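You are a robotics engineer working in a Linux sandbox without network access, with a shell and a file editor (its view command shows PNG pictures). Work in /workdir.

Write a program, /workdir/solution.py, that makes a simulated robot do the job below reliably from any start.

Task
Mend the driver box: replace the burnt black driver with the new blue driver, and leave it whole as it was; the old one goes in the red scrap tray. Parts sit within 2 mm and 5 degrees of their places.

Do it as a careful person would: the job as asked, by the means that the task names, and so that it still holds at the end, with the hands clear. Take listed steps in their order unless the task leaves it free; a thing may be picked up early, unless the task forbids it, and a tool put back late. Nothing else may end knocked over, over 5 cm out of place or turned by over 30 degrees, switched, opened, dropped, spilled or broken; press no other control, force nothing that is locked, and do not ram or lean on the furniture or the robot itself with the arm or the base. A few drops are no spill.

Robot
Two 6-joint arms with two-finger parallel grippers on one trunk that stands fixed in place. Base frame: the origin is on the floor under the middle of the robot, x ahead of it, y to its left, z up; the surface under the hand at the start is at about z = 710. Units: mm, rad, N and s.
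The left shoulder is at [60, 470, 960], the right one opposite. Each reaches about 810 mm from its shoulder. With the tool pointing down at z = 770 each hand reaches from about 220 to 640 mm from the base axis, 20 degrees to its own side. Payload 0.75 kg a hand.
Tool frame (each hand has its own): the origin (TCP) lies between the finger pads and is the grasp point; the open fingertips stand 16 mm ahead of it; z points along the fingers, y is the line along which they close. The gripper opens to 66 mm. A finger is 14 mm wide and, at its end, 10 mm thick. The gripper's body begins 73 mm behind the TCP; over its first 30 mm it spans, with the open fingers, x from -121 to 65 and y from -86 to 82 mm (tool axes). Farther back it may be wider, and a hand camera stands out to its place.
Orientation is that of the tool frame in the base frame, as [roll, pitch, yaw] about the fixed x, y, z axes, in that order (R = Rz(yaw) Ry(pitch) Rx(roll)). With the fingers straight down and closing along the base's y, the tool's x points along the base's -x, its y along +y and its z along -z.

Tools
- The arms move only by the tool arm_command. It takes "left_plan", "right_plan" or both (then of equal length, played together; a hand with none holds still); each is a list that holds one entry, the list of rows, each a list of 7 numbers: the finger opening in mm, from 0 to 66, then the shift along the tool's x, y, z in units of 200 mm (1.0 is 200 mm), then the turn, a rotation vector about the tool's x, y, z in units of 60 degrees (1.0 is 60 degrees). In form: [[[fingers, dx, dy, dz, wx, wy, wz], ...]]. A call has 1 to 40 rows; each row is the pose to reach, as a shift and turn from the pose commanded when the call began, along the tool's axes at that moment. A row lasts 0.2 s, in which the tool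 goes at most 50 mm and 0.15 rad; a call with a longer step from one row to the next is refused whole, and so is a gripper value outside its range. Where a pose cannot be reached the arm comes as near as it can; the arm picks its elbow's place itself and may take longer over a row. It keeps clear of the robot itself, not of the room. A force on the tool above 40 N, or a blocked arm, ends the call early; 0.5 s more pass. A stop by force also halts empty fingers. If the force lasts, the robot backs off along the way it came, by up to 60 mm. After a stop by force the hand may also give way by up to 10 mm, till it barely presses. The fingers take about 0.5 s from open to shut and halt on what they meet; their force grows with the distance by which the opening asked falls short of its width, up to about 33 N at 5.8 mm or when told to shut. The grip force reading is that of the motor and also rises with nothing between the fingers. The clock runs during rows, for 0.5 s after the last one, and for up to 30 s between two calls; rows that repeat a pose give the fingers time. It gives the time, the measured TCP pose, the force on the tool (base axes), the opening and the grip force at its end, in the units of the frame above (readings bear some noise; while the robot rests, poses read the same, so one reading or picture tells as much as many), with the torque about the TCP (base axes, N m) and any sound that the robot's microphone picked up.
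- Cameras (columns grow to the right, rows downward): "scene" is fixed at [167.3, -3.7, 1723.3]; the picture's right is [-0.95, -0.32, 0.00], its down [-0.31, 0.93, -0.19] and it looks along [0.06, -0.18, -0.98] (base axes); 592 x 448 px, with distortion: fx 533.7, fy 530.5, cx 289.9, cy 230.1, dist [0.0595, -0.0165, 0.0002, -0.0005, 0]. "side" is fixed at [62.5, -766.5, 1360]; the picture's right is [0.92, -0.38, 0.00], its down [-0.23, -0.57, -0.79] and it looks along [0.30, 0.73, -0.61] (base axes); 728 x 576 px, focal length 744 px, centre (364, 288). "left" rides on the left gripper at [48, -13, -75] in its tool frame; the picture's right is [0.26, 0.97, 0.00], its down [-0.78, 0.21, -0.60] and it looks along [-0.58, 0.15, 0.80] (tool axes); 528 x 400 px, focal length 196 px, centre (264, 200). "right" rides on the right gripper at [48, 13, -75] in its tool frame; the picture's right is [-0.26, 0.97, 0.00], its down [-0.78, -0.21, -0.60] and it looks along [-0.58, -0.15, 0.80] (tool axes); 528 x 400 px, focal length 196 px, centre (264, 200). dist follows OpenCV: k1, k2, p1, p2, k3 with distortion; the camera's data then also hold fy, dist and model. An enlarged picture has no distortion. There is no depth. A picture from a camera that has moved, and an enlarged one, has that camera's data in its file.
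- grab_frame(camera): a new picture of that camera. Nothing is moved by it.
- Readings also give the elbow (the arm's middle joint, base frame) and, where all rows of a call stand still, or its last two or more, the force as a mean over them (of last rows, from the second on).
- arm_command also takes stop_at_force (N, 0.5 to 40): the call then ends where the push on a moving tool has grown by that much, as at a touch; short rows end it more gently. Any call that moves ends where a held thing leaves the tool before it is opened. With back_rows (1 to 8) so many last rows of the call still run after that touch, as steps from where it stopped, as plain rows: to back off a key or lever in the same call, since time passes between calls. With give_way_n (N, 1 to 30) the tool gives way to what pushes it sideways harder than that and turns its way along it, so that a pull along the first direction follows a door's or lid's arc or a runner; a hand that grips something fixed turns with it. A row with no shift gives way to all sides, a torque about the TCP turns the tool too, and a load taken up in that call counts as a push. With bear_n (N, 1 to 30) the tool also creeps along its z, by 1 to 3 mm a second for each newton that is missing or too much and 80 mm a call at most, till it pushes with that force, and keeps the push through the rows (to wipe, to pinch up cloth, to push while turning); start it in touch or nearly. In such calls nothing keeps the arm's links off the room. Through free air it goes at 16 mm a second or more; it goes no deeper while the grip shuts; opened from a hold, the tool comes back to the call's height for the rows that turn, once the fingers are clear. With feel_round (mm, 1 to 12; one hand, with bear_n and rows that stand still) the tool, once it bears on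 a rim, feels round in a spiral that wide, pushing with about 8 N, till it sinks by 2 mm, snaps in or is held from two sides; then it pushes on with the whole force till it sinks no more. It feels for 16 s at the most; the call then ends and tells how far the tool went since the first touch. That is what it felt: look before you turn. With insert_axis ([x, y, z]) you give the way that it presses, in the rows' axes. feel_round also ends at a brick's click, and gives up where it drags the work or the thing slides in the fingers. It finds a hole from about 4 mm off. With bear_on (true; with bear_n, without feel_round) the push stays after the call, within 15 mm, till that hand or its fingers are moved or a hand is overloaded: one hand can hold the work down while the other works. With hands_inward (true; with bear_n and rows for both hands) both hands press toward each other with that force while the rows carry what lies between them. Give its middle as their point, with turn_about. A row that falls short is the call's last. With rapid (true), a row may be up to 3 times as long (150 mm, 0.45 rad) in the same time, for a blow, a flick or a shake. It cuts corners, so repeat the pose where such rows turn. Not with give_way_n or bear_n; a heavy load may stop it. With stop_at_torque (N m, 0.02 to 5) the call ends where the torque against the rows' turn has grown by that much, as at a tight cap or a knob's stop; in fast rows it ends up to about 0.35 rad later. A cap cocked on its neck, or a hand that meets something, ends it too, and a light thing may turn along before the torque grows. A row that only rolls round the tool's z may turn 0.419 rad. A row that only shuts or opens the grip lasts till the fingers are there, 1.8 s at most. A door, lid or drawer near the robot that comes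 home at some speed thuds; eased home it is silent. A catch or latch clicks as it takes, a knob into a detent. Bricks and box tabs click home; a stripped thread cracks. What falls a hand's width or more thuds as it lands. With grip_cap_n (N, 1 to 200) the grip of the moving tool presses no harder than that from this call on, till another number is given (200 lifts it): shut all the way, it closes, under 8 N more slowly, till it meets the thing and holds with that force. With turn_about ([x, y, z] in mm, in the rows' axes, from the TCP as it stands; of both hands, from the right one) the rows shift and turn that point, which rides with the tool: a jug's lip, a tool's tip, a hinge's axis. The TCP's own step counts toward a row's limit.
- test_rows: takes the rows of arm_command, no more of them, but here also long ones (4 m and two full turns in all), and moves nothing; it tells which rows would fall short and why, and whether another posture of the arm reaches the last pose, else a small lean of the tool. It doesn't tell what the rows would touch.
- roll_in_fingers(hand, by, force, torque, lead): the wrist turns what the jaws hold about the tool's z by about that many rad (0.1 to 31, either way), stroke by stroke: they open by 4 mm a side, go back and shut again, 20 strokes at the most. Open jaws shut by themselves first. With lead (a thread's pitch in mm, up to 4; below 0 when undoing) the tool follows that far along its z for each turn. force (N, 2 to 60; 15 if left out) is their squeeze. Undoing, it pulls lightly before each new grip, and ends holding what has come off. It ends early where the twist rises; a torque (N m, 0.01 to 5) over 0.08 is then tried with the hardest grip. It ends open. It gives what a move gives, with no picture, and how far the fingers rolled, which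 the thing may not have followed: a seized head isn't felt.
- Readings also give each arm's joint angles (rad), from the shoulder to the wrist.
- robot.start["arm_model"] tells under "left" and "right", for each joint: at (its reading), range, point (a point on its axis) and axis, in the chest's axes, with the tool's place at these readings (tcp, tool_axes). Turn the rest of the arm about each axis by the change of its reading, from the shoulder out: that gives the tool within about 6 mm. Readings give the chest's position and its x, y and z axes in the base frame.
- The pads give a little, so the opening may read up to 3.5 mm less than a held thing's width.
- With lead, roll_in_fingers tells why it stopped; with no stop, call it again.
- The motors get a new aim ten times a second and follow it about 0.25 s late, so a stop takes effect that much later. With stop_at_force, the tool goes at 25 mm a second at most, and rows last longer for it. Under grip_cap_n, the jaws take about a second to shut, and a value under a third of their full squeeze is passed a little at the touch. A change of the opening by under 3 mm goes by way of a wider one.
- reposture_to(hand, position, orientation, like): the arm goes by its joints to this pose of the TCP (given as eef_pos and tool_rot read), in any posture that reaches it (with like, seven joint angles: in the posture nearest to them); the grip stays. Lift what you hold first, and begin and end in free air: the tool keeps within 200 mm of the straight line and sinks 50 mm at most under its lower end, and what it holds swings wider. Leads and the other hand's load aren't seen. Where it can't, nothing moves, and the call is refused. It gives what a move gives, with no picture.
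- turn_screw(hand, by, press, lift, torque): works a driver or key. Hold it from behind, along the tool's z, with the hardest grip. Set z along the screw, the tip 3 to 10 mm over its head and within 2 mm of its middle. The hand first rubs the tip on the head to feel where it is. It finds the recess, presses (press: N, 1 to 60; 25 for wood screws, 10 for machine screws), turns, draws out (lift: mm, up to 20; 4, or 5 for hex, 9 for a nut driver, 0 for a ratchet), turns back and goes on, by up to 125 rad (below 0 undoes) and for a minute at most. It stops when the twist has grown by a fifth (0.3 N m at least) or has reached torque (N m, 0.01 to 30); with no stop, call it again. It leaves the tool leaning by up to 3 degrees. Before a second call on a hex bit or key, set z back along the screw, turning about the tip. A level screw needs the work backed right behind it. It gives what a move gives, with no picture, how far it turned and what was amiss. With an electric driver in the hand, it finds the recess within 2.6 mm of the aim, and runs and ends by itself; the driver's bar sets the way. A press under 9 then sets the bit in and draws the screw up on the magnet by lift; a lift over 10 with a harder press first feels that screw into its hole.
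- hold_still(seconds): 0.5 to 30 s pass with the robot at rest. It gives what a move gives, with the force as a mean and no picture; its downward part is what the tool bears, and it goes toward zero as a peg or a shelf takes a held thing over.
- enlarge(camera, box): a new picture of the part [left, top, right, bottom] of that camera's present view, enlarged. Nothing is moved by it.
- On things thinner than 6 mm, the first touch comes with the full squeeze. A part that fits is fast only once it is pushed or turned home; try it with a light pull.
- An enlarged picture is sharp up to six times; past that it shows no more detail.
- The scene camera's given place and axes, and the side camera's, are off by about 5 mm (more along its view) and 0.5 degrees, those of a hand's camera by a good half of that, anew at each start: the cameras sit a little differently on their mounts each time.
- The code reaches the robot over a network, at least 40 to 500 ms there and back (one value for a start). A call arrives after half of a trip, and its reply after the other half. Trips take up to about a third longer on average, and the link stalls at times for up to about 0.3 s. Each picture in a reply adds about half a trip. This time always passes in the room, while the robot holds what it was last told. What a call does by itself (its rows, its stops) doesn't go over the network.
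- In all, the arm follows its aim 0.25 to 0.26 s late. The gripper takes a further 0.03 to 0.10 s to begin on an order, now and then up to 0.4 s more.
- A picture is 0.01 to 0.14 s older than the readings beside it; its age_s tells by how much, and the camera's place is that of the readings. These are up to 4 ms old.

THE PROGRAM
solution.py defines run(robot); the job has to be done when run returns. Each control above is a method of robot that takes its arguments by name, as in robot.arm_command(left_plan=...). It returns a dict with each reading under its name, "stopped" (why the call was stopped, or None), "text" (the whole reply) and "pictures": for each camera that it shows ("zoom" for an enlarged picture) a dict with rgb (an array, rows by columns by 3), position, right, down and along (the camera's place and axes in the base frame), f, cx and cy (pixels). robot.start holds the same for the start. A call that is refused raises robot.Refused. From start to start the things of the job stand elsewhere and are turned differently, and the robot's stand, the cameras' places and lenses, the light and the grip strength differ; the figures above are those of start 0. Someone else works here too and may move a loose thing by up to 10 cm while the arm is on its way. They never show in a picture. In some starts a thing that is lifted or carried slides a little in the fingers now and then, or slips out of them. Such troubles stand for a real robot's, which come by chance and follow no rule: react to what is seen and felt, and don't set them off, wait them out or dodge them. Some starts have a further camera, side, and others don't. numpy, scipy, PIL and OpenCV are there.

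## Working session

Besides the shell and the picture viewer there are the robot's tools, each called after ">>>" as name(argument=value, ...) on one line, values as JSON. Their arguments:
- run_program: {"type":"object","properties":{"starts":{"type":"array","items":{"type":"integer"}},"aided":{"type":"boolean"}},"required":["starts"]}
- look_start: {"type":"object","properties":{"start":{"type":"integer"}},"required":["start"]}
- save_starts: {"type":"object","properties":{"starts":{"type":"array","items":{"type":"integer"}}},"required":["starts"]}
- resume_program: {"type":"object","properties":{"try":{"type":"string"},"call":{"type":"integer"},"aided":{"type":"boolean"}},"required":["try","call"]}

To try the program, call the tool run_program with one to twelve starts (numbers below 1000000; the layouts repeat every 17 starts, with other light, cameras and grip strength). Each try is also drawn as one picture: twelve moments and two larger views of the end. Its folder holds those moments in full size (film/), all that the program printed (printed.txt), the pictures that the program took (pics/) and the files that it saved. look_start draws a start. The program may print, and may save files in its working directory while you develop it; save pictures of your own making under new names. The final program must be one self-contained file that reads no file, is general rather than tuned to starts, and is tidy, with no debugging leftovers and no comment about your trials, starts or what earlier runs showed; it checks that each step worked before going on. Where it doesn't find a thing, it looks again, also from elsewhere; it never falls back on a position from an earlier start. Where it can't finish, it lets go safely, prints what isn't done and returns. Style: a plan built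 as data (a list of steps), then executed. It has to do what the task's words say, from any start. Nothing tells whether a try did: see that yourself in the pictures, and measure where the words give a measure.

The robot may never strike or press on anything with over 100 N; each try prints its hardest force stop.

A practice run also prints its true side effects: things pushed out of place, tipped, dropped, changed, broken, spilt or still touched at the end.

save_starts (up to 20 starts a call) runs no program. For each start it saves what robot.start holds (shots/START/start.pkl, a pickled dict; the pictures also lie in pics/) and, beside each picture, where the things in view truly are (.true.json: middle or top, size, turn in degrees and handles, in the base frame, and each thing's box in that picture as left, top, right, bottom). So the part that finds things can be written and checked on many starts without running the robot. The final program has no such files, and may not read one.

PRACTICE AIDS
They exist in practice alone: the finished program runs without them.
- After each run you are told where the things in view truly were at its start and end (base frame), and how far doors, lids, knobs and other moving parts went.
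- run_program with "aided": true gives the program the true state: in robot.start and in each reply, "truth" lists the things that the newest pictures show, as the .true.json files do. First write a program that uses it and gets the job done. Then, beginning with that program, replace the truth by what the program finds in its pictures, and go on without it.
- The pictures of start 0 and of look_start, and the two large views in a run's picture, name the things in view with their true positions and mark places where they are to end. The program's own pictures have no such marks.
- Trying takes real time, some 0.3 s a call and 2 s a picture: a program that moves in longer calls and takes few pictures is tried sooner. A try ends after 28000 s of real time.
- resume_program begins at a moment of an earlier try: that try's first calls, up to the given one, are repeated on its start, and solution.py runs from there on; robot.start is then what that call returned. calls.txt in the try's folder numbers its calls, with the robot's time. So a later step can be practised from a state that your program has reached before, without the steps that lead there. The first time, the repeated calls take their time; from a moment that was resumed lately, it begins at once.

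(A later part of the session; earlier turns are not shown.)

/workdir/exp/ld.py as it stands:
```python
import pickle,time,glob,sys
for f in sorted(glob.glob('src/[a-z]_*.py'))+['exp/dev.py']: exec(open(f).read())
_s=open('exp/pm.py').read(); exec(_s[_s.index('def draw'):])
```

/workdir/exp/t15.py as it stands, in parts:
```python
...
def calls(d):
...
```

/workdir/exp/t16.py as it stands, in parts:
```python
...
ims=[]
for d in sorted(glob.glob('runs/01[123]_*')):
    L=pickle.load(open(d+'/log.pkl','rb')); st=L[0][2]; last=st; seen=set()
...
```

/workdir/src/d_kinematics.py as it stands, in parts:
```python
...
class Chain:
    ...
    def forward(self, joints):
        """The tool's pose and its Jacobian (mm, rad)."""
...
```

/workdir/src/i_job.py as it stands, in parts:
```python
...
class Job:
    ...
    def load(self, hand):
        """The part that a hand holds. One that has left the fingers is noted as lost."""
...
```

View /tmp/m.png

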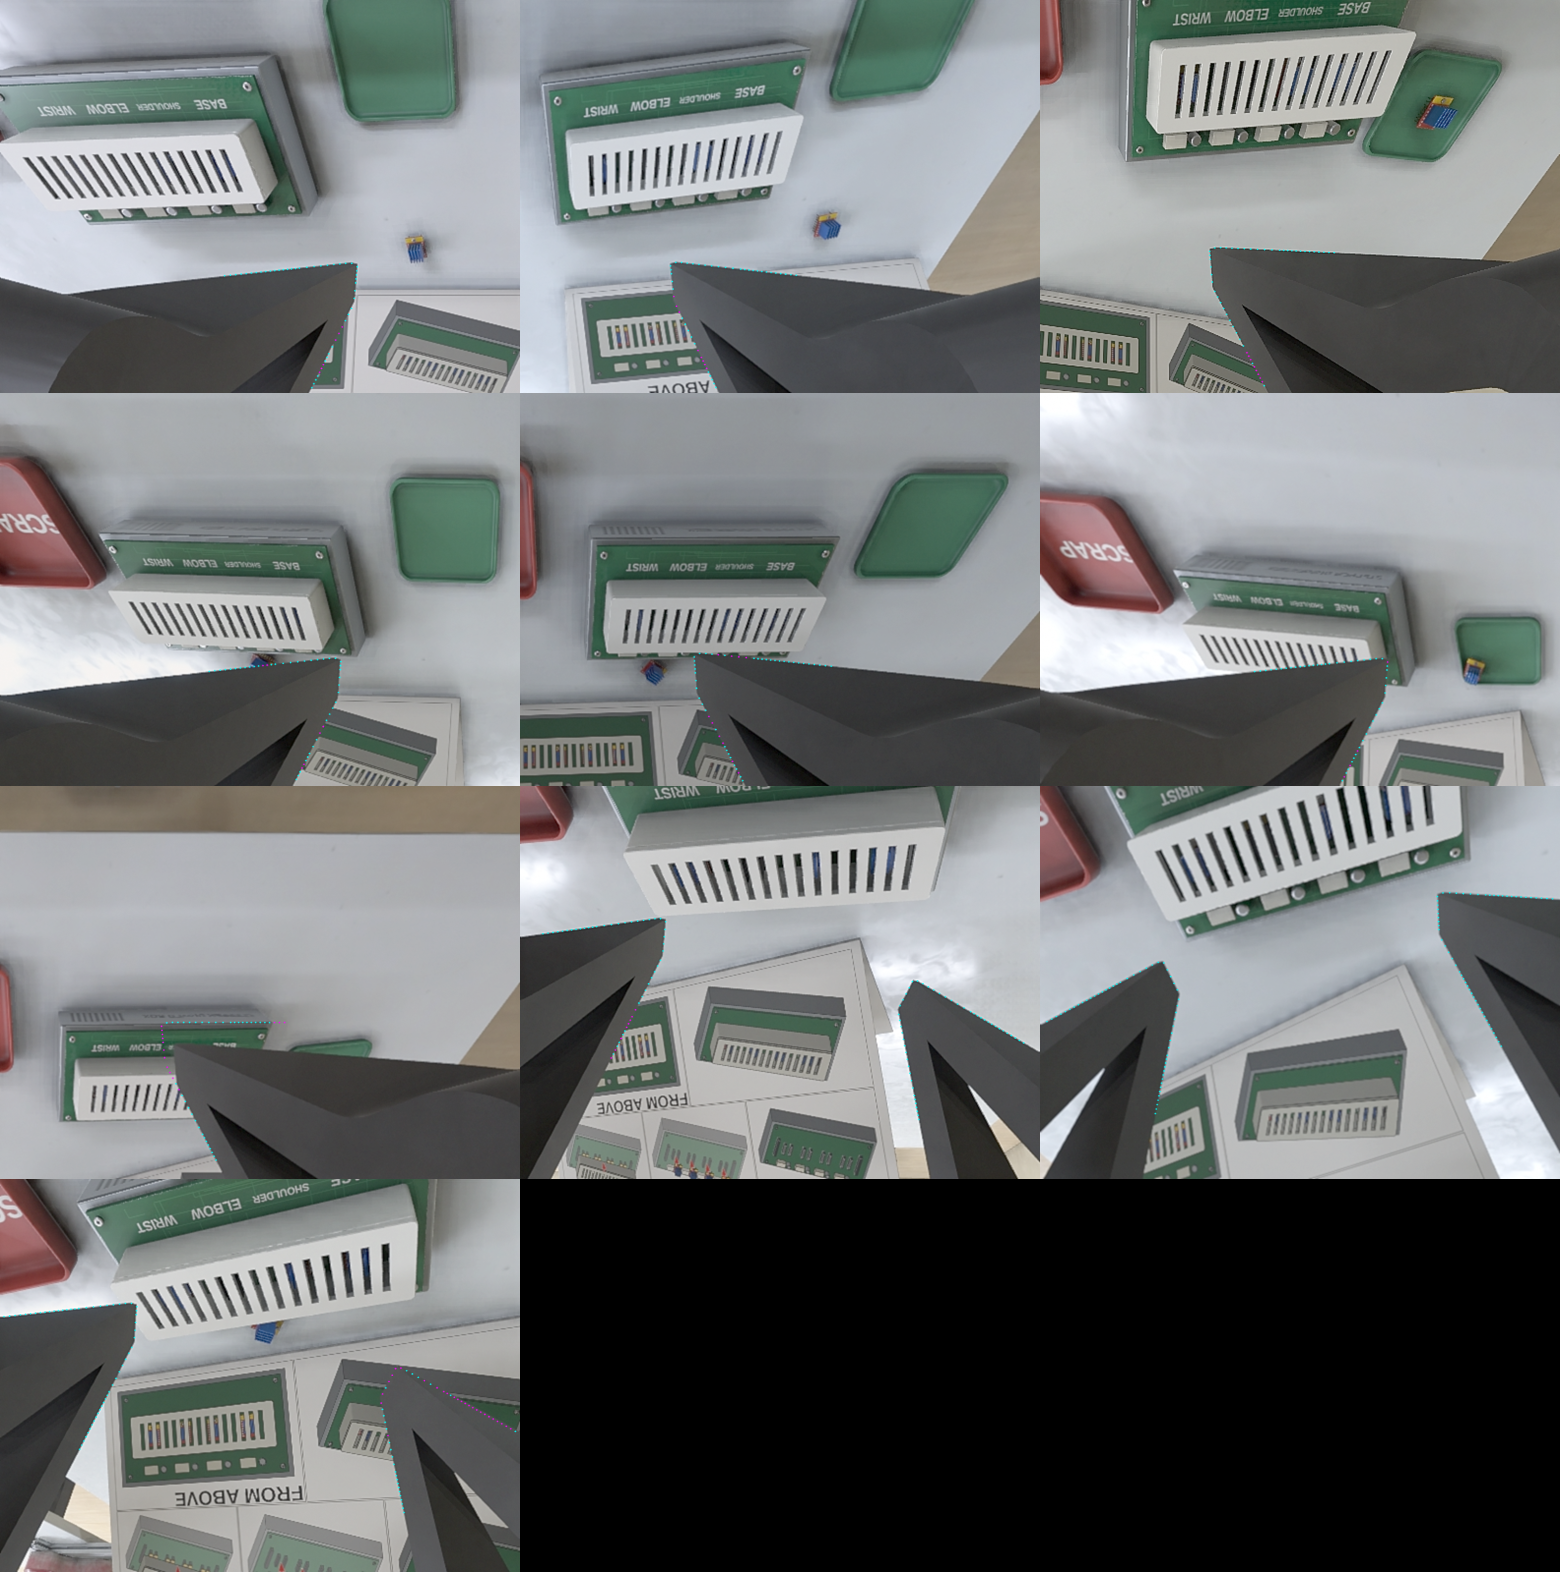

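```bash
cd /workdir && cat > /tmp/a.py <<'E'
exec(open('exp/t15.py').read().split("if __name__")[0])
np.set_printoptions(precision=1,suppress=True,linewidth=200)
for d in ('runs/012_start14','runs/013_start13','runs/013_start7'):
    L=pickle.load(open(d+'/log.pkl','rb')); C={c['n']:c for c in calls(d)}
    for n,(k,a,o) in enumerate(L):
        if k=='arm_command' and o['stopped']:
            s=list(a)[0].split('_')[0]
            print(d,n,s,o['stopped'],'rows',len(a[s+'_plan'][0]))
            print([l for l in o['text'].splitlines() if not l.startswith(('left','right','chest'))])
            for m in range(n-2,min(n+9,len(L))):
                k2,a2,o2=L[m]
                if k2 in('arm_command','reposture_to') and (a2.get('hand')==s or s+'_plan' in a2):
                    print('  ',m,k2,o2['time_s'],o2[s+'_eef_pos'],o2[s+'_tool_rot'],o2[s+'_ft_force'],o2[s+'_grip_width'],'lag',np.round((C[m]['q']-C[m]['qa'][-1])*1e3) if m in C else (a2['position'],[l for l in o2['text'].splitlines() if not l.startswith(('left','right','chest'))]))
E
python /tmp/a.py | cut -c1-330
```

```text
runs/012_start14 112 right stopped in row 10 (right hand): the held thing left the tool; the commanded pose is now the measured one rows 15
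['time_s: 258.9', 'stopped in row 10 (right hand): the held thing left the tool; the commanded pose is now the measured one']
   110 arm_command 252.8 [478.9, -279.8, 784.5] [-3.115, 0.007, 1.508] [-1.7, 0.1, -4.2] 47.4 lag [-2. 31.  7.  2. -7.  1.]
   112 arm_command 258.9 [445.8, -150.7, 830.3] [-3.093, 0.03, 1.496] [6.7, 5.4, -0.5] 0.3 lag [-164.  -82.  124.   -8.  -32. -152.]
   113 arm_command 265.1 [311.2, -346.3, 1031.3] [3.14, 0.44, -2.34] [3.2, 1.6, 1.4] 0.3 lag [-432.  -21.  -35.  202.  104. -484.]
   118 arm_command 284.1 [370.5, -68.3, 931.5] [-3.089, 0.131, 3.101] [-4.4, -6.7, -1.5] 66.0 lag [-150. -212.  300.  -15. -121. -127.]
   120 arm_command 292.6 [309.8, -345.8, 1028.1] [3.138, 0.449, -2.344] [3.7, 2.4, 2.3] 66.0 lag [-434.  -26.  -33.  205.  106. -487.]
runs/013_start13 24 right stopped in row 5 (right hand): the held thing left the tool; the commanded pose is now the measured one rows 5
['time_s: 60.4', 'stopped in row 5 (right hand): the held thing left the tool; the commanded pose is now the measured one']
   22 arm_command 56.1 [455.1, -112.8, 784.0] [3.13, 0.0, 1.569] [2.4, 3.2, 0.8] 47.1 lag [ 1. 14. -3. -2.  4. -3.]
   23 arm_command 58.2 [455.5, -112.4, 786.5] [3.133, 0.0, 1.569] [2.2, 1.6, -3.9] 47.1 lag [ 1. 45. -1. -4.  9. -2.]
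   24 arm_command 60.4 [455.2, -113.2, 823.1] [3.135, 0.002, 1.569] [1.6, 1.2, 0.6] 0.0 lag [ 0. 37.  1. -2.  1. -2.]
   25 reposture_to 61.2 [454.3, -114.2, 819.4] [3.14, 0.007, 1.569] [0.1, 0.5, 1.5] 0.0 lag ([455.2, -113.2, 823.1], ['time_s: 61.2'])
   26 arm_command 67.5 [315.0, -330.6, 1022.6] [-3.127, 0.45, -2.262] [3.7, 2.0, 1.7] 0.0 lag [ 5. 26. -5. -8.  6.  6.]
runs/013_start7 125 right stopped in row 5 (right hand): the force on the tool passed its limit at 40 N (the readings are from after the stop); the commanded pose is now the measured one rows 5
['time_s: 277.8', 'stops so far: 1, the hardest at 40 N', 'stopped in row 5 (right hand): the force on the tool passed its limit at 40 N (the readings are from after the stop); the commanded pose is now the measured one']
   123 arm_command 274.4 [312.2, -61.1, 737.9] [3.11, 0.031, -2.585] [-4.8, -11.0, 35.3] 26.3 lag [ -8. -50. -13.  -9.  32.   1.]
   124 arm_command 275.5 [308.3, -60.5, 740.4] [3.11, 0.021, -2.581] [1.2, 0.2, -1.7] 24.3 lag [-5. 30.  5. -6. -7. -2.]
   125 arm_command 277.8 [311.9, -58.1, 739.6] [3.112, 0.045, -2.583] [2.0, 0.0, 5.8] 25.7 lag [-11. -70. -12. -16.  32.   6.]
   126 reposture_to 278.7 [312.0, -58.3, 739.6] [3.112, 0.045, -2.581] [-0.2, -1.5, 6.0] 25.4 lag ([311.9, -58.1, 739.6], ['time_s: 278.7', 'stops so far: 1, the hardest at 40 N'])
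   127 arm_command 284.8 [305.5, -336.4, 1015.2] [3.128, 0.47, -2.25] [4.3, 1.8, 0.1] 24.9 lag [-8. 15.  3.  1.  2. -8.]
   132 arm_command 303.1 [360.5, -49.0, 918.6] [-3.131, 0.15, -3.118] [-3.6, -4.8, 0.2] 65.6 lag [-2.  8. 13.  2. -4. -2.]
```

```bash
cd /workdir
cat > /tmp/a.py <<'E'
exec(open('exp/t15.py').read().split("if __name__")[0])
np.set_printoptions(precision=1,suppress=True,linewidth=200)
import glob
import matplotlib; matplotlib.use('Agg'); import matplotlib.pyplot as plt
fig,ax=plt.subplots(2,3,figsize=(15,8))
for d in sorted(glob.glob('runs/01[123]_*')):
    for c in calls(d):
        if c['stopped']: break
        if abs(c['F'][2])>5.5: continue
        q=c['q']; lag=(q-c['qa'][-1])*1e3; dq=q-c['q0']
        if np.abs(dq).max()<0.05: continue
        # last direction of aim
        qa=c['qa']; h=np.zeros(6)
        for j in range(6):
            k=np.flatnonzero(np.abs(qa[:,j]-qa[-1,j])>0.05)
            if len(k): h[j]=np.sign(qa[-1,j]-qa[k[-1],j])
        T,J=c['chain'].forward(q)
        for j in range(6):
            if h[j]: ax.flat[j].plot(-J[2,j] if j in(1,2,4) else q[j],lag[j],'.',color=('r' if h[j]>0 else 'b') if c['side']=='left' else ('orange' if h[j]>0 else 'c'))
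plt.tight_layout(); plt.savefig('/tmp/m.png',dpi=80)
E
python /tmp/a.py
```

```text
Traceback (most recent call last):
  File "/tmp/a.py", line 4, in <module>
    import matplotlib; matplotlib.use('Agg'); import matplotlib.pyplot as plt
    ^^^^^^^^^^^^^^^^^
ModuleNotFoundError: No module named 'matplotlib'
```

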